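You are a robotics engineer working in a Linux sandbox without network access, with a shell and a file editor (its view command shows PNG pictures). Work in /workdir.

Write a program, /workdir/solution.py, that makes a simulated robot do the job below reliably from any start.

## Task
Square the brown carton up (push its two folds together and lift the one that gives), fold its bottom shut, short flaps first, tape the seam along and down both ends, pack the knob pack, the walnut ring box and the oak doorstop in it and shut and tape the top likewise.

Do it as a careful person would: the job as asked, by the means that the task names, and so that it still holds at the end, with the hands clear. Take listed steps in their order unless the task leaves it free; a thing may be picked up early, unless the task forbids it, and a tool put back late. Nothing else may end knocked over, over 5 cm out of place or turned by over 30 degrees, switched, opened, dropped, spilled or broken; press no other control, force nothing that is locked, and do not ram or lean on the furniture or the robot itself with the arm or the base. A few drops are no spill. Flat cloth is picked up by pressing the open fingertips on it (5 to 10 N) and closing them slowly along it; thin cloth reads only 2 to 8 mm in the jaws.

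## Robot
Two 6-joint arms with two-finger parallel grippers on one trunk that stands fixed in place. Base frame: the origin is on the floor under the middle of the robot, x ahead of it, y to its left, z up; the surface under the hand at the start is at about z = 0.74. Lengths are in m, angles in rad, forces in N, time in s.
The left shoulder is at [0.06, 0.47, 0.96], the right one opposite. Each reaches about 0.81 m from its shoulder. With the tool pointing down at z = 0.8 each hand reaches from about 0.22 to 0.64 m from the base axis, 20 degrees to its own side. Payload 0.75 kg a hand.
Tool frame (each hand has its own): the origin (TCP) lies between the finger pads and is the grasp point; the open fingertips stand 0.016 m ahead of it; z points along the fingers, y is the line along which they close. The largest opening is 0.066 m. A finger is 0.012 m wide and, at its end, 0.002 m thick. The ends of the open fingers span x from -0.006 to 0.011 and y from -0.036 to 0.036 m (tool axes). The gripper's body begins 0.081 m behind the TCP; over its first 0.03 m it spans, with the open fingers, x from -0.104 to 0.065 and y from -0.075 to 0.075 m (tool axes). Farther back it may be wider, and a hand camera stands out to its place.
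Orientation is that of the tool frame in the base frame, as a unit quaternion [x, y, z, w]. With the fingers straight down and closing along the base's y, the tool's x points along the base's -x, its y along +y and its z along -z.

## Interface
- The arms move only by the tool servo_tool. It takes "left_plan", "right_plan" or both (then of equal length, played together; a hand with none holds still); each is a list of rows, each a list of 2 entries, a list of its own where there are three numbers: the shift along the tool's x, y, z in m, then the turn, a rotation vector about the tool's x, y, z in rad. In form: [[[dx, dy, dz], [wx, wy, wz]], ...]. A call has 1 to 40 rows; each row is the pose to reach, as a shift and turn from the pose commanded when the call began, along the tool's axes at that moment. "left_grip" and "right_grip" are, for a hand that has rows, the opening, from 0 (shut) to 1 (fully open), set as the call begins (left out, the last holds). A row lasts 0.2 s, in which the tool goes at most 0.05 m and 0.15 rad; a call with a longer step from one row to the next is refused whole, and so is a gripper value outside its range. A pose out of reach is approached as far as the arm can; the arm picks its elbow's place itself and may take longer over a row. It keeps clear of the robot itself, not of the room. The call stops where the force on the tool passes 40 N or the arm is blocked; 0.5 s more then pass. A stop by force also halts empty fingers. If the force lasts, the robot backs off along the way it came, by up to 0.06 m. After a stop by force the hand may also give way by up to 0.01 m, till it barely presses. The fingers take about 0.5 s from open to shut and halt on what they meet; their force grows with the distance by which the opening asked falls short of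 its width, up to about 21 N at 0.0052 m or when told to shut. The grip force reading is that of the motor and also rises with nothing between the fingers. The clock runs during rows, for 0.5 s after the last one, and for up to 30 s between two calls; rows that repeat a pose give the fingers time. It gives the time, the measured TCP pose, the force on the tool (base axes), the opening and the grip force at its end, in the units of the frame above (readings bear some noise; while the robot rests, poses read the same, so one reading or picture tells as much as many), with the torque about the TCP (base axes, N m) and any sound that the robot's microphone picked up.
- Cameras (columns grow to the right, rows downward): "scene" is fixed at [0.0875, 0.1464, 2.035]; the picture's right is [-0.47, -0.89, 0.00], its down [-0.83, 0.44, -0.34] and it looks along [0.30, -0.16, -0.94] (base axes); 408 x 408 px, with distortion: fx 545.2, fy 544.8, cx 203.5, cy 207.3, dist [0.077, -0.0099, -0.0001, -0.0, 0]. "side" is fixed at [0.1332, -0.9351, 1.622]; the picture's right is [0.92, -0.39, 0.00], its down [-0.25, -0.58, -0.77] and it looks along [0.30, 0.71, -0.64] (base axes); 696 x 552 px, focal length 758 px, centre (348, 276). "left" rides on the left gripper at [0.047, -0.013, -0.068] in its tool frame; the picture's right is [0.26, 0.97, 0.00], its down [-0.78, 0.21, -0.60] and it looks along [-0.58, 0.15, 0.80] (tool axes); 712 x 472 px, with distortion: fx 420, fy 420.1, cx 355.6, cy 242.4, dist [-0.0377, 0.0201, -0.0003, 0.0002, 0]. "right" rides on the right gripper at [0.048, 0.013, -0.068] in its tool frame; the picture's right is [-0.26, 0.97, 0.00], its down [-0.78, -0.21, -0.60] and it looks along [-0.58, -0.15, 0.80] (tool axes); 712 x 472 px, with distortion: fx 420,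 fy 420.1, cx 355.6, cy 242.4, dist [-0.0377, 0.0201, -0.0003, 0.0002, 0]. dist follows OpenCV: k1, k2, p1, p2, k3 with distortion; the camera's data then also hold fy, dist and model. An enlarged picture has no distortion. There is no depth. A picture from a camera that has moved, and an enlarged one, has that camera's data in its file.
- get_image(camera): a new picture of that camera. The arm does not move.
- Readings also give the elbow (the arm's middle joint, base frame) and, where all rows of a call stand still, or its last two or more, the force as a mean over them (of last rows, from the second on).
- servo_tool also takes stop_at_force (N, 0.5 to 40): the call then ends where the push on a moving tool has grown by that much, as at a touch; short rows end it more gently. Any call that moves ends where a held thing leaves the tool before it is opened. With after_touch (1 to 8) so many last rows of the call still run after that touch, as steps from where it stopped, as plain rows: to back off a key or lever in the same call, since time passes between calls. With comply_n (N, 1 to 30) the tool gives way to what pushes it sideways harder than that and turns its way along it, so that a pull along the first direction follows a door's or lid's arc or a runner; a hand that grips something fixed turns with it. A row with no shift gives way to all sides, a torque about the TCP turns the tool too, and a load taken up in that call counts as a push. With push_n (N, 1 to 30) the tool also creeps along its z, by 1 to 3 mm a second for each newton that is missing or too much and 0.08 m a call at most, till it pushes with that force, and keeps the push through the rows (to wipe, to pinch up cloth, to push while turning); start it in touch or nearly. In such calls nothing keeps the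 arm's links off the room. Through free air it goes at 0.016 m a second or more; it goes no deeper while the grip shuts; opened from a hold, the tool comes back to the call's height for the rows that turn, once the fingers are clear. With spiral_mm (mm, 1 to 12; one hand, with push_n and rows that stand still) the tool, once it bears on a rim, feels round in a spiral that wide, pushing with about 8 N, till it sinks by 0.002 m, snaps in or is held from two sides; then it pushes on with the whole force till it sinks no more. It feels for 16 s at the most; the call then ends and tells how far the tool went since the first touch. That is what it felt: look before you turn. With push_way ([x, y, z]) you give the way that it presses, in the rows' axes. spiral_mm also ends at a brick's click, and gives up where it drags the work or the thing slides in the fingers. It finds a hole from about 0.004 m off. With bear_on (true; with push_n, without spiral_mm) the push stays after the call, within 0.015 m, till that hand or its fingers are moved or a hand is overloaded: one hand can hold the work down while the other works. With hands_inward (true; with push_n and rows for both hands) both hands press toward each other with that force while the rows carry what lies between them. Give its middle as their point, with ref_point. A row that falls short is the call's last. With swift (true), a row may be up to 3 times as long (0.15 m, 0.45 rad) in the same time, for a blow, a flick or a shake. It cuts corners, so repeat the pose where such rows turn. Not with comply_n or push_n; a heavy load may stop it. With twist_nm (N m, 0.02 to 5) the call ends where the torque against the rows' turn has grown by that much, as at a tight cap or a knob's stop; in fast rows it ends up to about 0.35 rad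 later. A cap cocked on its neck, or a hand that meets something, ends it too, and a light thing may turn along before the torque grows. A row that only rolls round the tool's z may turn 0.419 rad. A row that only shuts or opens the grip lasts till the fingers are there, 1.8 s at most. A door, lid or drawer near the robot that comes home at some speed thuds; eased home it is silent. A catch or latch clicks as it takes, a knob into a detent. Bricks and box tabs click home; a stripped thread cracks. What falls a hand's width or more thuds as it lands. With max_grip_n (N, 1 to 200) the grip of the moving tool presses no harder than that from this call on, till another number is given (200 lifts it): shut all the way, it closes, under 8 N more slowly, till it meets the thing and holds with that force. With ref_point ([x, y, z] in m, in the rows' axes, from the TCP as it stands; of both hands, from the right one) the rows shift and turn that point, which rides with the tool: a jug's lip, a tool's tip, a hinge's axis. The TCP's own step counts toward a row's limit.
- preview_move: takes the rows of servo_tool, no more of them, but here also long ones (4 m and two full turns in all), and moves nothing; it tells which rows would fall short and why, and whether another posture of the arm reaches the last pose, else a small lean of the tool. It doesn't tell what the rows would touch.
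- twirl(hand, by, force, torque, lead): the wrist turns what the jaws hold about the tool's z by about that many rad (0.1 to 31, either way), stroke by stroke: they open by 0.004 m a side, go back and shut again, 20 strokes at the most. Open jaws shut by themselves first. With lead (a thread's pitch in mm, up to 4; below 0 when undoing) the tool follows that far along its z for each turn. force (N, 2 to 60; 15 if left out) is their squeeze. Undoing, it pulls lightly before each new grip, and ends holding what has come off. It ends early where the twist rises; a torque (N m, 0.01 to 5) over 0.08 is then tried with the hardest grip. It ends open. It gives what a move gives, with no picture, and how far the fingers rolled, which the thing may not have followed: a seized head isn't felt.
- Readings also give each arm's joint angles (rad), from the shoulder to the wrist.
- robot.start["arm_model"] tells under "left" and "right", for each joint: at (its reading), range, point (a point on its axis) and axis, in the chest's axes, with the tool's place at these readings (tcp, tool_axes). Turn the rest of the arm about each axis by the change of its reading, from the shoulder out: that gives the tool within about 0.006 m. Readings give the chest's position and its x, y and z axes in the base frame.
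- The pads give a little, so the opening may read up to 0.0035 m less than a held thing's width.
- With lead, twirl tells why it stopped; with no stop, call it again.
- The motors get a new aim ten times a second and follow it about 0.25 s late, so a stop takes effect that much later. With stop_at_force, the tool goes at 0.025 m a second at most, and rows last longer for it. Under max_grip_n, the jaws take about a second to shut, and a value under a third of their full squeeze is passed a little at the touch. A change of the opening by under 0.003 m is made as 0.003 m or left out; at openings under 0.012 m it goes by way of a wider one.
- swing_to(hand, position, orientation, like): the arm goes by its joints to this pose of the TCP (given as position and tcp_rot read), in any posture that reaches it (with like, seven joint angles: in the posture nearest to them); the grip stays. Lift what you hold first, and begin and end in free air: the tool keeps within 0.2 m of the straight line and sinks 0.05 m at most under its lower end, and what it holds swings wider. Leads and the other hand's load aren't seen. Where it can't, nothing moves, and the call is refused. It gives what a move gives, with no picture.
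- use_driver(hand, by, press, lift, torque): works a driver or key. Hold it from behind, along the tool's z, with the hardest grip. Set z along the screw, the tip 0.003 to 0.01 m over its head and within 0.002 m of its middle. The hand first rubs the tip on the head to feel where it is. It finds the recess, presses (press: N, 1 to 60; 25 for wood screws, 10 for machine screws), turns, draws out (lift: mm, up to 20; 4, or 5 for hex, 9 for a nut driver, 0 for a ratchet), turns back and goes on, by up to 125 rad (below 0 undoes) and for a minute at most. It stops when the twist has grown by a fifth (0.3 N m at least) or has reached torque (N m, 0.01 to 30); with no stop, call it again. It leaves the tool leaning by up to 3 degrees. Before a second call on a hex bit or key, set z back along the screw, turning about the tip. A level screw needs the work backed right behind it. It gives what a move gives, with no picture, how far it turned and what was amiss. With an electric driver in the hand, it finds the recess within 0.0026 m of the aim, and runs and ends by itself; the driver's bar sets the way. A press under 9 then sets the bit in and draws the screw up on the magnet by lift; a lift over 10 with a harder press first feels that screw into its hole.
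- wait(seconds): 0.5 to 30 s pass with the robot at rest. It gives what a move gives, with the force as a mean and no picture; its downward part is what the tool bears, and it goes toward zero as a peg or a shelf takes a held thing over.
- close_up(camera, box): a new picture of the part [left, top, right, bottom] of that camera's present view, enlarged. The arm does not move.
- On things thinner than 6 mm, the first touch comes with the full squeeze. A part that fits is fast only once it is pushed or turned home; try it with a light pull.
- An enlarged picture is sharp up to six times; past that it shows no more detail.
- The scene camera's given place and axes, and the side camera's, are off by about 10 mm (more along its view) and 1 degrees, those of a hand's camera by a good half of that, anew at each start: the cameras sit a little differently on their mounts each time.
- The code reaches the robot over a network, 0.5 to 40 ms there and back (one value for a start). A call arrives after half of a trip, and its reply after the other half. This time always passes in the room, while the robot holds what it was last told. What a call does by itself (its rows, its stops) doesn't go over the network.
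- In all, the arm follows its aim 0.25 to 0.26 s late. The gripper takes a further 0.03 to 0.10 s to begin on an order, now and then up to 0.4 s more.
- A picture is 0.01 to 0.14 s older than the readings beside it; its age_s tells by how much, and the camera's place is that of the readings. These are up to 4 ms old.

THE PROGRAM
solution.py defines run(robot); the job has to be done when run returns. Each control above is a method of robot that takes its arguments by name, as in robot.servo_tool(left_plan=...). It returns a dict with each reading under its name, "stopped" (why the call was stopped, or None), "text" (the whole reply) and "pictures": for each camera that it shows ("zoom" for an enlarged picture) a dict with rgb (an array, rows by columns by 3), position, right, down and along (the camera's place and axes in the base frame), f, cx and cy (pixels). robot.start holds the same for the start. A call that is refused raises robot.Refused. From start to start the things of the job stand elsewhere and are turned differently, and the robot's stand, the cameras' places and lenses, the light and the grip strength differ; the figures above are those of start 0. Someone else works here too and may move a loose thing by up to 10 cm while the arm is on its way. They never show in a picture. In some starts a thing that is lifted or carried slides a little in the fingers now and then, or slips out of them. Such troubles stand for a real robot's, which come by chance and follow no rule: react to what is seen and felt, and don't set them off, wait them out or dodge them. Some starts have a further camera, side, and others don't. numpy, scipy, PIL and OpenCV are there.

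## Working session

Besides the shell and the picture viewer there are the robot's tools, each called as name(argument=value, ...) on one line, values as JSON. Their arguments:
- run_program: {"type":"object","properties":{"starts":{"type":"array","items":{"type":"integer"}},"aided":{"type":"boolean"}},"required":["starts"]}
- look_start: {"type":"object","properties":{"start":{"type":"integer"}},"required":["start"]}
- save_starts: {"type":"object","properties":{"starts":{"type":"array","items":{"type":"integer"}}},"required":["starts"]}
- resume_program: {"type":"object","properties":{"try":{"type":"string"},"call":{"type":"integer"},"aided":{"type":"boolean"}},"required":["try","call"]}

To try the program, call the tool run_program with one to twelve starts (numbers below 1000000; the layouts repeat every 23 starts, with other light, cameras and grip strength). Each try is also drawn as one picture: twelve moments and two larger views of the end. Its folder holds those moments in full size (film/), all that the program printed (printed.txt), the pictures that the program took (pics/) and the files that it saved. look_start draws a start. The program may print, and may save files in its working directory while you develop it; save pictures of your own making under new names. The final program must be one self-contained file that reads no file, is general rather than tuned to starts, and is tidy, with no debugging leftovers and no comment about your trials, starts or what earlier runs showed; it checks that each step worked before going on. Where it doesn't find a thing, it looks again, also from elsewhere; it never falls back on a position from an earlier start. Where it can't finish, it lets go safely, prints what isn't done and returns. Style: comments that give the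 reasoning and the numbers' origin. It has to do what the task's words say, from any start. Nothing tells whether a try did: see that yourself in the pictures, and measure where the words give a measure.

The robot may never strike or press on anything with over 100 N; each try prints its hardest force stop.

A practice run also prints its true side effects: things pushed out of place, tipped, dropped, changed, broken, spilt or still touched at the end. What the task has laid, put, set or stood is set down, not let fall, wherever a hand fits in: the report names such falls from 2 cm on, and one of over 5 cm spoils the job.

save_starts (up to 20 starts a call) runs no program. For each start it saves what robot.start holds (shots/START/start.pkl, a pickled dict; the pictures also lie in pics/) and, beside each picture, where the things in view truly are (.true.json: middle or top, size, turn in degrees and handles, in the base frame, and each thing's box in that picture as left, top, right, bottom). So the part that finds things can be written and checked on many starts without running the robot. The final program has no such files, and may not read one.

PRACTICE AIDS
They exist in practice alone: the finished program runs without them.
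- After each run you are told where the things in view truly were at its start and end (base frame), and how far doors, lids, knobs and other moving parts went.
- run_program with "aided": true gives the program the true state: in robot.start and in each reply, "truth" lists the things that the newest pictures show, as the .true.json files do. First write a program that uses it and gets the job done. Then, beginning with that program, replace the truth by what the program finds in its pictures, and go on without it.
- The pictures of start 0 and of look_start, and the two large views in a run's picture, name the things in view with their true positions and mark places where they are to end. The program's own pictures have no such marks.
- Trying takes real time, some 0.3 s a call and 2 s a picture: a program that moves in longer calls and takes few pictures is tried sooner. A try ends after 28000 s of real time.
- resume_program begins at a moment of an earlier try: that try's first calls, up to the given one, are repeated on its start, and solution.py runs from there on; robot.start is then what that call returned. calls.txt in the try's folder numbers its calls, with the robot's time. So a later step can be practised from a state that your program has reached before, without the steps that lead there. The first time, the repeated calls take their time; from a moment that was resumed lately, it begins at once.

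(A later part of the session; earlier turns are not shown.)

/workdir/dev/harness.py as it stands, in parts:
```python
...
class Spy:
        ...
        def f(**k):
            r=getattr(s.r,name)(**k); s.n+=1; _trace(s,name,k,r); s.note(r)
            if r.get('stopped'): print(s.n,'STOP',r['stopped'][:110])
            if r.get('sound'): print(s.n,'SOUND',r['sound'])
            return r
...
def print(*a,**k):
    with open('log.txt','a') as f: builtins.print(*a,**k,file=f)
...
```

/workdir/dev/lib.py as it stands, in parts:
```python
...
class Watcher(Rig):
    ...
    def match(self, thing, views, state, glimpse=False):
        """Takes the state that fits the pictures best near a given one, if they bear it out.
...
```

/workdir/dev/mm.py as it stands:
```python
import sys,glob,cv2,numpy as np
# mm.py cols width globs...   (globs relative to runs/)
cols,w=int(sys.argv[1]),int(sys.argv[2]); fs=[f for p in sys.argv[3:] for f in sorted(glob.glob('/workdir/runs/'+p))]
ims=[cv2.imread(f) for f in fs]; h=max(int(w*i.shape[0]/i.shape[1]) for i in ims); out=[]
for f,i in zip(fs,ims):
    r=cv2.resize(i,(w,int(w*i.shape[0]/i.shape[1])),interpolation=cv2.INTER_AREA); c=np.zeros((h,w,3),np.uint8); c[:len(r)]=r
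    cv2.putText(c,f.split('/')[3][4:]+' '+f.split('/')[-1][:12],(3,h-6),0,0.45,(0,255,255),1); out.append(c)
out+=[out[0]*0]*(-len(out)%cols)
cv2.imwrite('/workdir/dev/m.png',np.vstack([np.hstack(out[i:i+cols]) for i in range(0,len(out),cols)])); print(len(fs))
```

```bash
cd /workdir/runs; awk '($1>=771 && $1<=782)||($1>=884 && $1<=890)||($1>=955 && $1<=968)' 100_start52/trace.txt | cut -c1-150; awk '($1>=887 && $1<=940)' 100_start52/log.txt | grep -v "^[0-9]* see" | cut -c1-130; sed -n '771p;958p' 100_start52/calls.txt | cut -c1-400; grep -h "PLAY row" */log.txt | cut -d' ' -f2- | cut -c1-140 | tail
```

```text
771 servo catch_up<roll r [138 124 902] c[40 -17 -14] F[-8 5 11] w24
772 close zoom<shot
773 wait let_go<_dlg
774 servo let_go<_dlg l [365 -3 942] c[-1 -2 25] F[1 -2 -2] w66 [gun [189 76 881] -39 t90]
775 servo let_go<_dlg r [160 101 1008] c[-44 14 49] F[0 3 -7] w23 [carton [344 -108 790] 147 t90] [pack [432 -75 763] -123 t0] [doorstop [334 -19 764]
776 servo swing<park l [165 535 1032] c[-3 1 0] F[3 2 1] w66 r [133 -785 1179] c[41 22 36] F[3 -2 -2] w23 [gun [84 -783 1171] -171 t96]
777 servo swing<park l [165 534 1032] c[-2 1 0] F[2 0 1] w66 r [36 -771 1177] c[43 10 32] F[3 -1 -2] w23 [gun [-11 -760 1167] 177 t98]
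778 servo swing<swing_gun r [439 -401 997] c[8 49 42] F[-5 -2 -6] w22 [gun [424 -375 961] 89 t70]
779 servo swing<swing_gun r [436 -404 998] c[9 47 41] F[-6 -3 -5] w22
780 servo swing<swing_gun r [440 -408 994] c[10 48 41] F[-7 -1 -6] w22 [gun [443 -379 957] 51 t70]
781 servo swing<swing_gun r [442 -411 990] c[11 50 42] F[-6 0 -5] w22 [gun [455 -384 953] 30 t69]
782 servo swing<swing_gun r [358 -590 965] c[31 39 42] F[6 -1 -4] w22 [gun [379 -569 928] 11 t66]
884 servo swing<swing_gun r [538 -193 1044] c[-16 64 50] F[-1 -1 -3] w22 [gun [535 -216 984] -151 t81]
885 servo bring_gun<shut r [627 -269 904] c[0 68 56] F[-8 -1 -3] w22 [gun [583 -256 858] 149 t84]
886 get_i hand_view<see_gun
887 close zoom<see_gun
888 servo roll<lay_tape r [625 -271 860] c[2 68 48] F[-7 0 3] w22 [gun [582 -247 819] 140 t88]
889 servo catch_up<roll r [628 -232 882] c[-2 69 67] F[-3 0 -5] w22 [gun [585 -212 839] 144 t89]
890 servo catch_up<roll r [628 -232 882] c[-3 70 74] F[4 1 -8] w22
955 servo press<hold_down l [386 13 842] c[-5 11 -27] F[-1 1 21] w66
956 servo roll<lay_tape r [437 -67 1000] c[-50 61 50] F[9 3 -5] w25 [gun [458 -97 943] -43 t88]
957 servo roll<lay_tape r [437 -68 1000] c[-50 60 49] F[10 2 -6] w25
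958 servo roll<lay_tape r [434 -68 1000] c[-128 114 52] F[9 1 -5] w25
959 close zoom<shot
960 wait let_go<_dlg
961 servo let_go<_dlg l [401 27 973] c[0 1 23] F[5 -3 -2] w66 [carton [252 -26 790] 138 t90] [pack [345 -7 763] -132 t0] [box [314 47 762] 47 t0] [doo
962 servo let_go<_dlg r [400 -70 1137] c[19 -14 13] F[1 1 -8] w22 [gun [408 -92 1071] -64 t88]
963 servo swing<park l [305 460 1100] c[-3 1 3] F[3 0 2] w66 r [333 -691 1120] c[2 -8 23] F[4 -2 -3] w22 [gun [311 -701 1053] -149 t89]
964 servo swing<swing_gun r [429 -325 1031] c[13 -16 5] F[-3 -3 -6] w22 [gun [400 -314 969] 123 t77]
965 servo swing<swing_gun r [431 -328 1036] c[14 -20 1] F[-5 -3 -4] w22 [gun [410 -306 973] 100 t77]
966 servo swing<swing_gun r [432 -337 1036] c[13 -19 1] F[-6 -4 -6] w22 [gun [422 -308 973] 75 t78]
967 servo swing<swing_gun r [455 -336 1018] c[13 -20 2] F[-8 -4 -6] w22 [gun [465 -306 954] 37 t75]
968 servo swing<swing_gun r [386 -531 992] c[3 -19 14] F[6 -1 -4] w22 [gun [411 -502 931] 26 t70]
887 hold seat [-2  1  1  0  7  0] 0.58 ['0.066', '0.022']
892 roll 135 5 -60 true [129 -16 -24] own [146 -18 -15] tw 0 sw 1 C 369 -36 -35 fl 0 lead -22 21 40 d0
897 roll 120 -37 -60 true [112 -12 -45] own [129 -14 -35] tw 0 sw 0 C 369 -36 -35 fl 0 lead -30 15 35 d0
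903 roll 111 -37 -60 true [108 -5 -48] own [125 -2 -36] tw 1 sw -1 C 369 -36 -35 fl 0 lead -8 31 35 d0
904 roll 121 -37 -60 true [123 -5 -49] own [139 -3 -38] tw 1 sw -1 C 369 -36 -35 fl 0 lead -8 31 35 d0
906 hold seat [1 0 1 0 1 0] 0.61 ['0.066', '0.022']
912 roll 120 -11 -62 true [112 -13 -40] own [128 -16 -31] tw 0 sw 1 C 369 -36 -35 fl 0 lead -22 21 40 d0
918 roll 111 -11 -62 true [108 -4 -39] own [121 0 -18] tw 4 sw -1 C 369 -36 -35 fl 1 lead -5 33 40 d0
919 roll 121 -11 -62 true [135 -7 -40] own [148 -5 -18] tw 4 sw -1 C 369 -36 -35 fl 1 lead -5 33 40 d0
921 hold seat [ 0  1  0  1  1 -3] 0.58 ['0.066', '0.022']
927 roll 94 27 -5 true [109 -21 -1] own [111 -27 18] tw -0 sw 2 C 369 -36 -35 fl 1 lead -40 8 40 d0
929 hold seat [ 0  1 -1 -1 -2  2] 0.74 ['0.066', '0.022']
934 roll 90 24 -5 true [112 -21 -5] own [103 -23 17] tw 3 sw 0 C 368 -36 -35 fl 1 lead -30 16 40 d0
940 roll 90 16 -5 true [132 -7 -44] own [132 -7 -23] tw 0 sw 0 C 368 -36 -35 fl 1 lead 7 42 40 d10
771 1400.0 s servo_tool
958 1669.2 s servo_tool
PLAY row 15 (row 15: the arm can't take that pose from this posture; short by 0.009 m and 0.017 rad)
PLAY row 2 (row 2: joint 4, 6 at its end (1 is at the shoulder); short by 0.003 m and 0.07 rad)
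PLAY row 1 (row 1: the arm can't take that pose from this posture; short by 0.0 m and 0.052 rad)
PLAY row 1 (row 1: the arm can't take that pose from this posture; short by 0.0 m and 0.07 rad)
PLAY row 1 (row 1: the arm can't take that pose from this posture; short by 0.0 m and 0.052 rad)
PLAY row 1 (row 1: the arm would meet the robot's body; short by 0.003 m and 0.0 rad)
PLAY row 2 (row 2: the arm can't take that pose from this posture; short by 0.003 m and 0.017 rad)
```

```bash
cd /workdir; python3 dev/mm.py 3 430 '100_start52/tape_1139_*' '100_start52/tape_1306_*'
```

```text
6
```

View /workdir/dev/m.png

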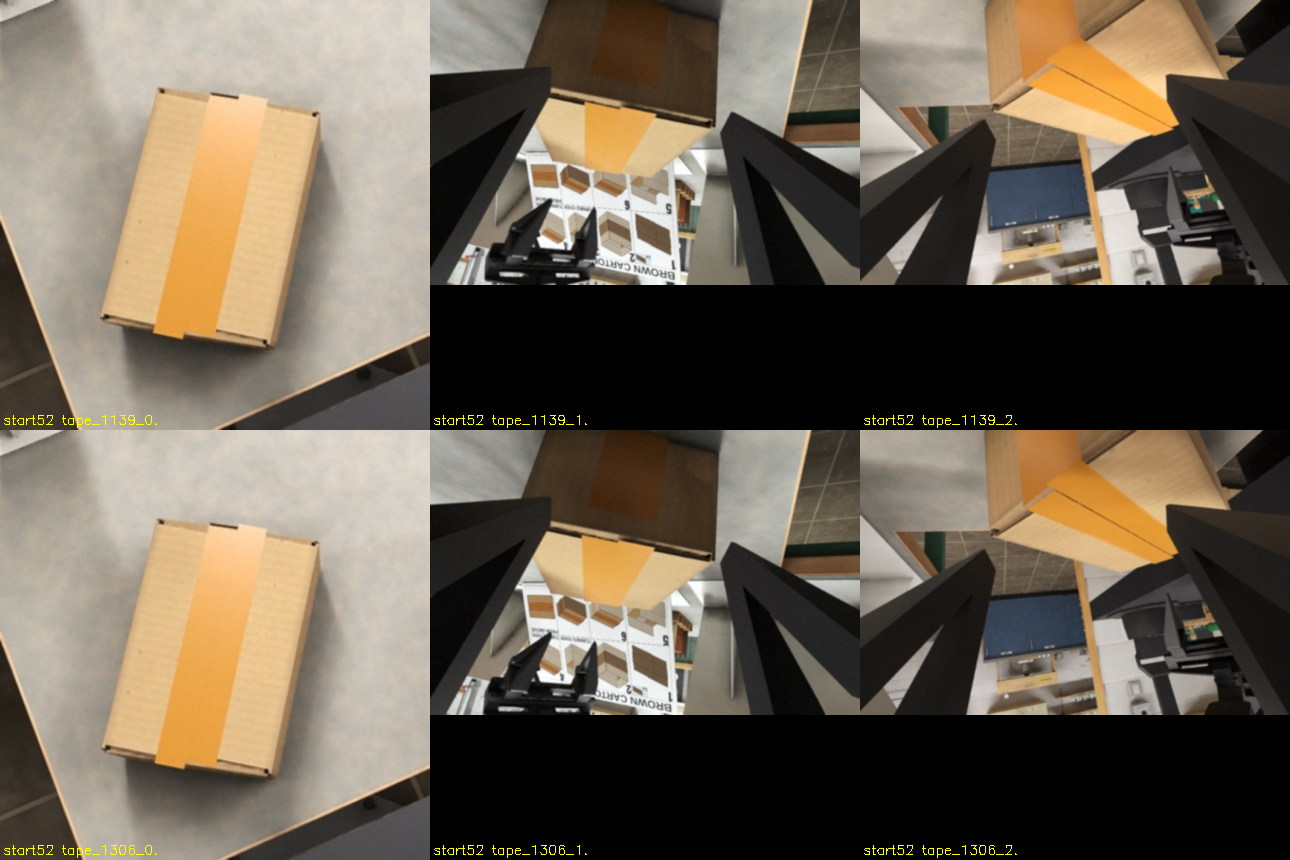

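```bash
cd /workdir/runs; grep -h -i "short by" */printed.txt | cut -c1-400 | head -3; python3 - <<'E'
import re,glob,numpy as np
R={}
for d in sorted(glob.glob('100_*')):
    seat=None; k=0
    for l in open(d+'/log.txt'):
        if l.startswith('== gun'): k+=1
        if 'hold seat' in l: seat=l.split(']')[1].split()[0]
        m=re.match(r'(\d+) roll (-?\d+) (-?\d+) (-?\d+) true \[(.*?)\] own \[(.*?)\] tw (-?\d+) sw (-?\d+)',l)
        if m and k<=2:
            key=(int(m[2]),int(m[3]),int(m[4])); R.setdefault(key,[]).append([*map(int,m[5].split()),*map(int,m[6].split()),int(m[7]),int(m[8]),float(seat)])
for k,v in R.items():
    v=np.array(v); f=lambda i:'%d/%d/%d'%tuple(np.percentile(v[:,i],(0,50,100)))
    print(k,len(v),'x',f(0),'y',f(1),'z',f(2),'ownz',f(5),'tw',f(6),'sw',f(7),'sup %.2f/%.2f'%(v[:,8].min(),np.median(v[:,8])))
for key in [(-122,5,66),(-118,-10,66),(-122,5,76),(-118,-10,76)]: print(key,np.array(R[key])[:,6].astype(int),np.array(R[key])[:,7].astype(int),np.array(R[key])[:,1].astype(int))
E
```

```text
right hand would fall short: row 2 (row 2: the arm is stretched; short by 0.293 m and 0.0 rad; no clear posture reaches the last pose from here)
  REACH left  row 2 (row 2: the arm would meet the robot's body; short by 0.016 m and 0.0 rad)
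  REACH right row 2 (row 2: the arm would meet the robot's body; short by 0.019 m and 0.0 rad)
(135, 5, -60) 23 x 129/135/140 y -5/1/13 z -2/3/13 ownz -2/2/9 tw -1/0/1 sw 0/0/2 sup 0.62/0.77
(120, -37, -60) 23 x 112/119/123 y -5/1/11 z -41/-39/-33 ownz -40/-38/-35 tw -1/0/1 sw 0/0/2 sup 0.62/0.77
(111, -37, -60) 23 x 108/113/116 y -5/1/11 z -54/-48/-36 ownz -50/-43/-31 tw 0/1/2 sw -1/0/2 sup 0.62/0.77
(121, -37, -60) 23 x 110/116/126 y -2/3/14 z -46/-39/-26 ownz -40/-36/-19 tw 0/2/2 sw -1/0/3 sup 0.62/0.77
(120, -11, -62) 23 x 114/119/124 y -1/2/10 z -20/-12/-7 ownz -14/-11/-8 tw -1/0/2 sw 0/0/2 sup 0.59/0.72
(111, -11, -62) 23 x 108/114/115 y -2/2/9 z -30/-18/-6 ownz -25/-16/-6 tw 0/0/3 sw -1/0/2 sup 0.59/0.72
(121, -11, -62) 23 x 115/120/126 y -3/3/11 z -16/-8/4 ownz -13/-6/4 tw 0/0/3 sw 0/0/2 sup 0.59/0.72
(94, 27, -5) 23 x 82/91/99 y -3/1/14 z 20/27/35 ownz 22/26/31 tw -3/-1/1 sw 0/1/4 sup 0.55/0.70
(90, 24, -5) 23 x 80/91/96 y -6/1/15 z 18/23/30 ownz 21/23/26 tw -2/0/1 sw -1/0/4 sup 0.48/0.66
(90, 16, -5) 23 x 74/87/93 y -6/-1/11 z 11/13/15 ownz 8/13/17 tw -3/0/1 sw -1/0/4 sup 0.48/0.66
(52, 16, 0) 23 x 45/54/60 y -5/1/12 z 11/13/14 ownz 7/12/17 tw -2/-1/0 sw -1/0/3 sup 0.48/0.66
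(-20, 16, 5) 23 x -28/-21/-15 y -9/-1/13 z 11/13/14 ownz 7/12/16 tw -3/-1/0 sw -1/0/3 sup 0.48/0.66
(-90, 16, 15) 23 x -110/-88/-83 y -13/-3/10 z -2/12/14 ownz -1/13/16 tw -3/-1/0 sw -1/0/3 sup 0.48/0.66
(-122, 5, 76) 13 x -124/-119/-114 y -8/3/12 z -16/6/9 ownz -3/10/11 tw -3/-1/0 sw -1/0/2 sup 0.53/0.66
(-118, -10, 76) 13 x -120/-115/-111 y -1/2/4 z -21/-14/-8 ownz -13/-11/-8 tw -3/-1/2 sw -2/0/1 sup 0.59/0.71
(-111, -10, 76) 13 x -109/-108/-106 y -10/1/6 z -40/-28/-14 ownz -21/-17/-6 tw -7/-3/0 sw -3/0/2 sup 0.59/0.71
(-111, -42, 76) 13 x -111/-108/-107 y -10/0/7 z -68/-56/-45 ownz -45/-42/-41 tw -8/-4/0 sw -4/-2/1 sup 0.59/0.71
(-165, 70, 25) 22 x -199/-182/-171 y -12/0/15 z 41/46/61 ownz 47/51/66 tw -9/-3/2 sw -3/0/3 sup 0.59/0.71
(-60, 110, 0) 22 x -78/-70/-59 y -6/1/15 z 91/97/101 ownz 91/97/113 tw -5/-2/2 sw -1/0/4 sup 0.59/0.71
(-122, 5, 66) 10 x -131/-122/-121 y -1/5/13 z -1/6/9 ownz 8/10/11 tw -3/-1/0 sw -1/0/3 sup 0.48/0.67
(-118, -10, 66) 10 x -122/-118/-112 y 0/2/7 z -16/-11/2 ownz -13/-10/-7 tw -1/0/5 sw -1/1/1 sup 0.59/0.70
(-111, -10, 66) 10 x -116/-113/-110 y -12/0/5 z -48/-35/4 ownz -26/-21/-9 tw -9/-4/5 sw -2/1/2 sup 0.59/0.70
(-111, -42, 66) 9 x -116/-113/-112 y -9/1/6 z -67/-58/-53 ownz -44/-43/-40 tw -10/-6/-3 sw -3/1/2 sup 0.59/0.69
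(-122, 5, 66) [-3 -1 -1 -1 -1 -2  0 -1 -1 -1] [ 2  0  0  0  1  0  3  0  0 -1] [13  5  4  5  9  1 11  4  6 -1]
(-118, -10, 66) [ 2  1 -1 -1  3  1 -1  0  5 -1] [ 1  0  1  0  1  0  1  1  1 -1] [7 1 2 2 1 0 1 5 5 2]
(-122, 5, 76) [-3 -1 -1 -1 -1 -1 -1 -1 -1 -1  0 -1 -1] [ 2 -1 -1  0  0  0  1  0  0  2  0  0 -1] [12  3  3 -1  6 -5 -8  8  8 12  3  6 -1]
(-118, -10, 76) [ 1 -1 -1 -1 -2  0  0 -1 -3 -1  2 -2 -1] [ 0 -1  0  1 -2  1  1 -1  0  1  1 -1 -1] [ 0  4 -1  2  1  1  1  2  3  4  3  4  1]
```

```bash
cd /workdir; ls; wc src/*.py; cat src/a_core.py
```

```text
__pycache__
dev
pics
runs
shots
solution.py
src
start0
   460   2733  21824 src/a_core.py
   168   1111   9091 src/b_view.py
   137    819   7830 src/c_cal.py
   137    897   6733 src/d_things.py
   111    760   6127 src/e_look.py
   229   1555  13359 src/f_items.py
   159   1103   9734 src/g_square.py
   182   1034   9641 src/h_flip.py
   109    690   6052 src/i_flaps.py
   262   1891  14899 src/j_tape.py
    72    399   3533 src/k_pack.py
    68    259   2463 src/z_job.py
  2094  13251 111286 total
"""Squares up a flat carton, shuts and tapes its bottom, packs three things, shuts and tapes its top.

Lengths are in metres. Poses are 4 x 4 matrices; a hand's pose is that of the point between its
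fingertips, with the tool's axes. Joint angles are in radians, all other angles in degrees.
"""
import itertools
from collections import namedtuple
from contextlib import suppress
from functools import partial

import cv2
import numpy as np
from scipy.optimize import least_squares
from scipy.spatial.transform import Rotation

TABLE = 0.74        # height of the table top; both hands feel for it, which ties all heights to it
TIP = 0.016         # the fingertips stand this far ahead of the TCP
FULL_OPEN = 0.066


class Failed(Exception):
    """A step did not have the effect that it should have."""


# ---------------------------------------------------------------------------------------- geometry

def shift(x=0.0, y=0.0, z=0.0):
    pose = np.eye(4)
    pose[:3, 3] = x, y, z
    return pose


def motion(offset, rotvec):
    pose = shift(*offset)
    pose[:3, :3] = cv2.Rodrigues(np.asarray(rotvec, float))[0]
    return pose


def turn_x(angle):
    return motion((0, 0, 0), (np.radians(angle), 0, 0))


def turn_y(angle):
    return motion((0, 0, 0), (0, np.radians(angle), 0))


def turn_z(angle):
    return motion((0, 0, 0), (0, 0, np.radians(angle)))


def on_table(x, y, yaw=0.0):
    return shift(x, y, TABLE) @ turn_z(yaw)


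def yaw_of(pose):
    return np.degrees(np.arctan2(pose[1, 0], pose[0, 0]))


def rotvec_of(pose):
    return Rotation.from_matrix(pose[:3, :3]).as_rotvec()


def place(pose, points):
    return np.asarray(points, float) @ pose[:3, :3].T + pose[:3, 3]


def blend(a, b, share):
    """The pose that lies the given share of the way from a to b."""
    pose = a @ motion((0, 0, 0), share * rotvec_of(inv(a) @ b))
    pose[:3, 3] = a[:3, 3] + share * (b[:3, 3] - a[:3, 3])
    return pose


def distance(a, b):
    """How far apart two poses are, as a length and as an angle in radians."""
    return norm(a[:3, 3] - b[:3, 3]), norm(rotvec_of(inv(a) @ b))


def wrap(angle, period=360.0):
    return (angle + period / 2) % period - period / 2


def sin(angle):
    return np.sin(np.radians(angle))


def cos(angle):
    return np.cos(np.radians(angle))


def block(xs, ys, zs):
    """The corners of a block; its bounds are given in millimetres."""
    return np.array(list(itertools.product(xs, ys, zs)), float) / 1000


inv, norm = np.linalg.inv, np.linalg.norm
DOWN = turn_y(180)  # fingers down and closing along y; the bulky side of the hand points to +x
LEVEL = np.eye(3)[:2]


# -------------------------------------------------------------------------------------------- arms

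# The hand as convex solids, measured in pictures of it: finger rail, camera, bulky side, wrist.
HAND_BODY = [block((-21, 21), (-80, 80), (-122, -95)), block((22, 65), (-26, 26), (-113, -88)),
             block((-125, -22), (-22, 22), (-160, -113)), block((-35, 35), (-35, 35), (-230, -120))]


def fingers(width):
    """The last 45 mm of both fingers, which taper to their tips, as measured in pictures."""
    one = np.vstack([block((-1.4, 8.5), (0.2, 1.3), (0,)), block((-18.3, 17.2), (5.1, 21.5), (-45,))])
    return [(one + (0, width / 2, 0)) * (1, side, 1) for side in (1, -1)]


def whole_fingers(width, start=0.0):
    """Both fingers, generously, from a distance behind their tips up to the rail."""
    one = np.vstack([block((-3 - 0.4 * start, 10 + 0.3 * start), (-1, 3 + 0.5 * start), (1 - start,)),
                     block((-30, 30), (-1, 38), (-70, -95))])
    return [(one + (0, width / 2, 0)) * (1, side, 1) for side in (1, -1)]


def hand_at(pose, width):
    return [place(pose, part) for part in HAND_BODY + whole_fingers(width)]


HAND_POINTS = np.vstack(hand_at(np.eye(4), FULL_OPEN) + fingers(FULL_OPEN))


class Arm:
    """One arm's kinematics, with the errors of its readings: an offset for each joint and a shift."""

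    # Link lengths, and the upper arm's built-in bend, as robot.start["arm_model"] has them.
    UPPER, FORE, HAND, BEND = 0.3059, 0.3000, 0.1997 + TIP, 0.1974
    REACH = 0.592   # of the wrist; a stretched arm cannot make up for its sag
    STIFFNESS = np.array([72, 225, 220, 95, 140, 30])   # N m per rad, from the joints' lag under known loads

    def __init__(self, name, start):
        self.name = name
        self.side = 1 if name == "left" else -1
        model = start["arm_model"][name]
        self.shoulder = np.add(model["point"][1], start["chest position"])
        self.limits = np.delete(model["range"], 2, axis=0) + (0.02, -0.02)  # joint 3 is a dummy
        self.errors = np.zeros(9)
        self.load = []      # what the hand holds, as solids in its own frame
        self.put_back = None    # the step that returns this to where it was taken from
        self.busy = False   # it holds the work, and must not be parked for a better view
        self.far = 0.615    # the leaflets' stands begin here at the nearest
        self.read(start)
        self.rebase()

    def read(self, reply):
        self.joints = np.delete(reply[self.name + "_joint angles"], 2)
        turned = Rotation.from_quat(reply[self.name + "_tcp_rot"]).as_rotvec()
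        self.reading = motion(reply[self.name + "_position"], turned) @ shift(z=TIP)
        self.width = reply[self.name + "_grip_width"]
        self.pressure = reply[self.name + "_wrist_force"][2] - 2    # on the way down, 2 N of it are the joints' friction

    def rebase(self):
        """Takes the measured pose for the commanded one, as the robot does after a stop."""
        self.command = self.reading
        self.aim_at(self.joints)

    def aim_at(self, posture):
        self.goal, self.posture = self.actual(posture), posture
        self.lead = np.zeros(3)     # how far the command has to lie beyond the goal for the hand to get there
        self.slant = np.zeros(3)    # the same for its attitude, as a rotation vector; this matters only with a long tool
        self.force = np.zeros(3)    # what the hand is to push with at the goal
        self.point = np.zeros(3)    # where it pushes, in its own frame: with the fingertips or with a tool
        self.deeper = np.zeros(3)   # how much farther than reckoned it has to be sent for that

    def led(self, pose):
        """What has to be commanded for a pose."""
        turned = motion((0, 0, 0), self.slant) @ pose
        return shift(*self.lead + self.deeper + place(pose - turned, self.point)) @ turned

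    def leaning(self, lean, roll):
        """The hand's attitude, leaning out to its own side. At a roll of 90 its bulky side is outward, at -90 inward."""
        return turn_x(-self.side * lean) @ turn_z(self.side * roll) @ DOWN

    def nominal(self, joints):
        waist, upper, elbow, roll, pitch, spin = np.degrees(joints)
        base = shift(*self.shoulder) @ turn_z(-self.side * waist)
        wrist = (base @ turn_y(upper + np.degrees(self.BEND)) @ shift(z=self.UPPER)
                 @ turn_y(elbow - 90 - np.degrees(self.BEND)) @ shift(x=self.FORE))
        return (wrist @ turn_x(-self.side * roll) @ turn_y(pitch) @ turn_x(-self.side * spin)
                @ turn_y(90) @ shift(z=self.HAND))

    def actual(self, joints, errors=None):
        errors = self.errors if errors is None else errors
        return shift(*errors[6:]) @ self.nominal(joints + errors[:6])

    @property
    def pose(self):
        return self.actual(self.joints) @ inv(self.nominal(self.joints)) @ self.reading

    def jacobian(self, joints):
        moved = [place(self.nominal(joints + step), self.point) for step in 1e-5 * np.eye(6)]
        return (moved - place(self.nominal(joints), self.point)) / 1e-5

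    def give(self, joints, force):
        """How far the soft joints must be commanded past a posture for the hand to push with a force."""
        return self.jacobian(joints) @ force / self.STIFFNESS if force.any() else 0.0

    def hardness(self):
        """The force for each metre by which fingertips that cannot slide are sent deeper; it is 1 to 5 N a millimetre."""
        jacobian = self.jacobian(self.joints)
        return inv(jacobian.T / self.STIFFNESS @ jacobian)[2, 2]

    def solids(self):
        """The whole arm as convex solids, a little too large, for telling what it hides."""
        pose, bulk = self.pose, block(*[(-48, 48)] * 3)
        waist, upper = np.degrees(self.joints[:2])
        elbow = place(shift(*self.shoulder) @ turn_z(-self.side * waist) @ turn_y(upper + np.degrees(self.BEND)),
                      (0, 0, self.UPPER))
        links = itertools.pairwise([self.shoulder, elbow, place(pose, (0, 0, -self.HAND))])
        return [np.vstack([bulk + a, bulk + b]) for a, b in links] + hand_at(pose, self.width)

    def wrist(self, pose):
        return pose[:3, 3] - self.HAND * pose[:3, 2] - self.errors[6:] - self.shoulder

    def solutions(self, pose):
        """Both postures (as they would be read) for a pose; one beyond reach gives the stretched arm."""
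        wrist = self.wrist(pose)
        span = min(norm(wrist), self.UPPER + self.FORE - 0.004)
        azimuth, rise = np.arctan2(wrist[1], wrist[0]), np.arcsin(wrist[2] / norm(wrist))
        at_shoulder = np.arccos((self.UPPER ** 2 + span ** 2 - self.FORE ** 2) / (2 * self.UPPER * span))
        at_wrist = np.arcsin(np.sin(at_shoulder) * self.UPPER / self.FORE)
        upper, droop = np.pi / 2 - rise - at_shoulder - self.BEND, at_wrist - rise
        rest = inv(turn_z(np.degrees(azimuth)) @ turn_y(np.degrees(droop))) @ pose @ turn_y(-90)
        found = []
        for flip in (1, -1):
            roll = np.arctan2(flip * rest[1, 0], -flip * rest[2, 0])
            spin = np.arctan2(flip * rest[0, 1], flip * rest[0, 2])
            joints = np.array([-self.side * azimuth, upper, droop + np.pi / 2 - upper, -self.side * roll,
                               flip * np.arccos(np.clip(rest[0, 0], -1, 1)), -self.side * spin])
            found.append(wrap(joints - self.errors[:6], 2 * np.pi))
        return found

    def follow(self, poses, posture, slack):
        """The postures that lead through neighbouring poses from the given one on."""
        path = []
        for pose in poses:
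            turns = [wrap(joints - posture, 2 * np.pi) for joints in self.solutions(pose)]
            posture = np.clip(posture + min(turns, key=norm), *self.limits.T)
            short, askew = distance(self.actual(posture), pose)
            if short > slack or askew > 10 * slack:
                raise Failed(f"the {self.name} arm does not reach {np.round(pose[:3, 3], 3)}")
            path.append(posture)
        return path

    def posture_for(self, poses):
        """The posture from which the arm gets through all poses farthest from its joints' ends, or None."""
        if max(norm(self.wrist(pose)) for pose in poses) > self.REACH:
            return None
        dense = [poses[0]] + interpolate({self: poses[0]}, {self: poses}, 0.03, 0.2)[self]
        best, best_room = None, -np.inf
        for first in self.solutions(poses[0]):
            try:
                path = np.array(self.follow(dense, first, slack=0.002))
            except Failed:
                continue
            room = min((path - self.limits[:, 0])[:, 3:].min(), (self.limits[:, 1] - path)[:, 3:].min())
            if room > best_room:
                best, best_room = path[0], room
        return best

    def parked(self, wrist):
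        """The arm drawn in high and to its own side, out of the scene camera's view of the work."""
        return np.r_[-0.7, -0.65, 2.2, wrist]

    def route(self, end, obstacles):
        """Postures up to `end`, so close to each other that the robot follows the same joint path."""
        def through(*stops):
            return [joints for a, b in itertools.pairwise(stops)
                    for joints in np.linspace(a, b, int(np.abs(b - a).max() / 0.12) + 2)[1:]]

        def raised(joints, height):
            pose = self.actual(joints)
            pose[2, 3] = height + max(self.actual(ends)[2, 3] for ends in (start, end))
            return np.clip(min(self.solutions(pose), key=lambda other: norm(other - joints)), *self.limits.T)

        def drawn_in(joints, share):
            return joints + share * (self.parked(joints[3:]) - joints)

        # The arm goes no farther out of its way than it must, and rather keeps a load over the table.
        start = self.posture
        floor = min(TABLE + 0.08, *(self.outline(joints)[:, 2].min() - 0.005 for joints in (start, end)))
        detours = ([(drawn_in, 0)] + [(raised, height) for height in (0.01, 0.04, 0.1, 0.2) if self.load]
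                   + [(drawn_in, share) for share in (0.3, 0.6, 1)])
        for detour, amount in detours:
            path = through(start, detour(start, amount), detour(end, amount), end)
            if self.stays_clear(path, floor, obstacles):
                break
        return path

    def outline(self, joints):
        return place(self.actual(joints), np.vstack([HAND_POINTS, *self.load]))

    def stays_clear(self, postures, floor, obstacles=(), margin=0.03):
        """Whether hand and load stay above a floor, the robot's stand and upright cylinders, and short of the leaflets.

        The stand reaches to x = 0.2 and z = 0.833. Leaflets that face the robot lean back; those that face away
        overhang to 35 mm behind their foot.
        """
        x, y, z = np.vstack([self.outline(joints) for joints in postures]).T
        return (np.all(z > np.where(x < 0.2 + margin, 0.833 + 0.6 * margin, floor))
                and np.all((x < self.far + np.minimum(0.005 + 0.45 * (z - TABLE), 0.03)) | (z > 1.03))
                and all(np.all((z > top) | (np.hypot(x - cx, y - cy) > radius)) for cx, cy, radius, top in obstacles))


def interpolate(starts, paths, step, turn):
    """Fills in poses, the same number for each arm, so that none is more than a step from the last."""
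    dense = {arm: [starts[arm]] for arm in paths}
    for i in range(max(map(len, paths.values()))):
        legs = {arm: (dense[arm][-1], path[min(i, len(path) - 1)]) for arm, path in paths.items()}
        count = max(np.max(np.divide(distance(*leg), (step, turn))) for leg in legs.values())
        count = max(1, int(np.ceil(count - 1e-6)))
        for arm, leg in legs.items():
            dense[arm] += [blend(*leg, (j + 1) / count) for j in range(count)]
    return {arm: poses[1:] for arm, poses in dense.items()}


def together(steps):
    """Turns a list of poses for several hands into a path for each hand."""
    return {arm: [poses[arm] for poses in steps] for arm in steps[0]}


class Mover:
    """Moves the hands to true poses, in spite of the readings' errors and the soft joints."""

    def __init__(self, robot):
        self.robot = robot
        self.left, self.right = self.arms = Arm("left", robot.start), Arm("right", robot.start)

    def play(self, postures, grip=None, hold=1, **options):
        """Sends the arms through postures, as rows of tool poses."""
        paths = {arm: [arm.nominal(joints) @ shift(z=-TIP) for joints in path] for arm, path in postures.items()}
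        rows = interpolate({arm: arm.command @ shift(z=-TIP) for arm in paths}, paths, 0.048, 0.145)
        rows = {arm: poses + poses[-1:] * hold for arm, poses in rows.items()}
        if grip is not None:
            options.update({arm.name + "_grip": grip[arm] if isinstance(grip, dict) else grip for arm in rows})
        for first in range(0, max(map(len, rows.values())), 40):
            for arm, poses in rows.items():
                steps = [shift(z=TIP) @ inv(arm.command) @ pose for pose in poses[first:first + 40]]
                options[arm.name + "_plan"] = [[s[:3, 3].tolist(), rotvec_of(s).tolist()] for s in steps]
            reply = self.robot.servo_tool(**options)
            trouble = reply["stopped"] or next((reply[key] for key in reply if "out of reach" in key), None)
            for arm in self.arms:
                arm.read(reply)
                if reply["stopped"] or any(key.startswith(arm.name) and "out of reach" in key for key in reply):
                    arm.rebase()
                elif arm in rows:
                    arm.command = rows[arm][first:first + 40][-1] @ shift(z=TIP)
                    if trouble:
                        arm.aim_at(arm.joints)
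            if trouble:
                raise Failed(trouble)

    def move(self, paths, step=0.03, turn=0.12, push=None, **options):
        """Moves straight through true poses; on the way each hand's push changes to the given one, or to none."""
        paths = {arm: path if isinstance(path, list) else [path] for arm, path in paths.items()}
        dense = interpolate({arm: arm.goal for arm in paths}, paths, step, turn)
        postures, forces, push = {}, {}, push or {}
        for arm, poses in dense.items():
            arm.deeper *= arm in push
            slack = 0.012 + distance(arm.goal, arm.led(arm.goal))[0]
            postures[arm] = arm.follow([arm.led(pose) for pose in poses], arm.posture, slack)
            forces[arm] = np.linspace(arm.force, push.get(arm, np.zeros(3)), len(poses) + 1)[1:]
        self.play({arm: [joints + arm.give(joints, force) for joints, force in zip(path, forces[arm])]
                   for arm, path in postures.items()}, **options)
        for arm, poses in dense.items():
            arm.goal, arm.posture, arm.force = poses[-1], postures[arm][-1], forces[arm][-1]

    def learn(self, arms, axes=np.eye(3), point=(0, 0, 0), within=0.0):
        """Leads from now on by what the hands' point trails along the axes. Returns the arms that trailed."""
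        lags = {arm: axes.T @ axes @ (place(arm.goal, point) - place(arm.pose, point)) for arm in arms}
        trailing = [arm for arm in arms if norm(lags[arm]) > within]
        for arm in trailing:
            arm.lead = np.clip(arm.lead + 0.9 * lags[arm], -0.03, (0.03, 0.03, 0.04))
        return trailing

    def settle(self, paths, within=0.002, axes=np.eye(3), point=(0, 0, 0), **options):
        """Moves, then corrects along the given axes until the hands' point is where it should be."""
        self.move(paths, **options)
        self.catch_up(paths, within, axes, point)

    def catch_up(self, arms, within, axes=np.eye(3), point=(0, 0, 0)):
        for _ in range(4):
            trailing = self.learn(arms, axes, point, within)
            if not trailing:
                break
            self.stay(trailing)

    def press(self, paths, force, within=2.5, **options):
        """Moves while pressing down, then corrects the hands' heights until each of them reads that force."""
        self.move(paths, push={arm: (0, 0, -force) for arm in paths}, **options)
        for _ in range(4):
            amiss = [arm for arm in paths if abs(arm.pressure - force) > within]
            if not amiss:
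                break
            for arm in amiss:
                arm.deeper[2] -= np.clip(0.8 * (force - arm.pressure) / arm.hardness(), -0.005, 0.005)
            self.stay(amiss)

    def stay(self, arms, **options):
        self.move({arm: arm.goal for arm in arms}, push={arm: arm.force for arm in arms}, **options)

    def grip(self, arms, width):
        self.stay(arms, grip=min(width / FULL_OPEN, 1.0), hold=3)

    def rise(self, arms, height, **options):
        self.move({arm: shift(z=height) @ arm.goal for arm in arms}, **options)

    def obstacles(self):
        return []

    def swing(self, postures, **options):
        """Goes joint by joint to postures, by way of the parking place where the direct way is unsafe."""
        for arm, end in postures.items():
            if arm.posture[4] * end[4] < 0:
                self.bend_over(arm, end)
        self.play({arm: arm.route(end, self.obstacles()) for arm, end in postures.items()}, **options)
        for arm, end in postures.items():
            arm.aim_at(end)
            if np.abs(arm.joints - end).max() > 0.5:
                arm.aim_at(arm.joints)
                raise Failed(f"the {arm.name} arm ended in another posture")

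    def bend_over(self, arm, end):
        """Bends the wrist to its other side. Rows of poses cannot lead through a straight wrist."""
        before, after = (arm.parked((end[3], np.copysign(0.5, joints[4]), end[5])) for joints in (arm.posture, end))
        self.swing({arm: before}, hold=0)
        tcp = arm.nominal(after) @ shift(z=-TIP)
        arm.read(self.robot.swing_to(hand=arm.name, position=tcp[:3, 3].tolist(), like=np.insert(after, 2, 0).tolist(),
                                     orientation=Rotation.from_matrix(tcp[:3, :3]).as_quat().tolist()))
        arm.command, arm.posture = arm.nominal(after), after

    @staticmethod
    def postures_for(plans):
        postures = {arm: arm.posture_for(plan) for arm, plan in plans.items()}
        if any(posture is None for posture in postures.values()):
            raise Failed("the work is out of reach")
        return postures

    def approach(self, plans, **options):
        """Swings to the first pose of each plan, in a posture that serves for the whole plan."""
        self.swing(self.postures_for(plans), **options)

    @staticmethod
    def in_reach(plan, options):
        """The first of the options for which the arms get through plan(option)."""
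        for option in options:
            if all(arm.posture_for(poses) is not None for arm, poses in plan(option).items()):
                return option
        raise Failed("the work is out of reach")

    def park(self, *arms):
        away = {arm: arm.parked(arm.posture[3:]) for arm in arms or self.arms if not arm.busy}
        away = {arm: posture for arm, posture in away.items() if np.abs(posture - arm.posture).max() > 0.05}
        if away:
            self.swing(away)
```

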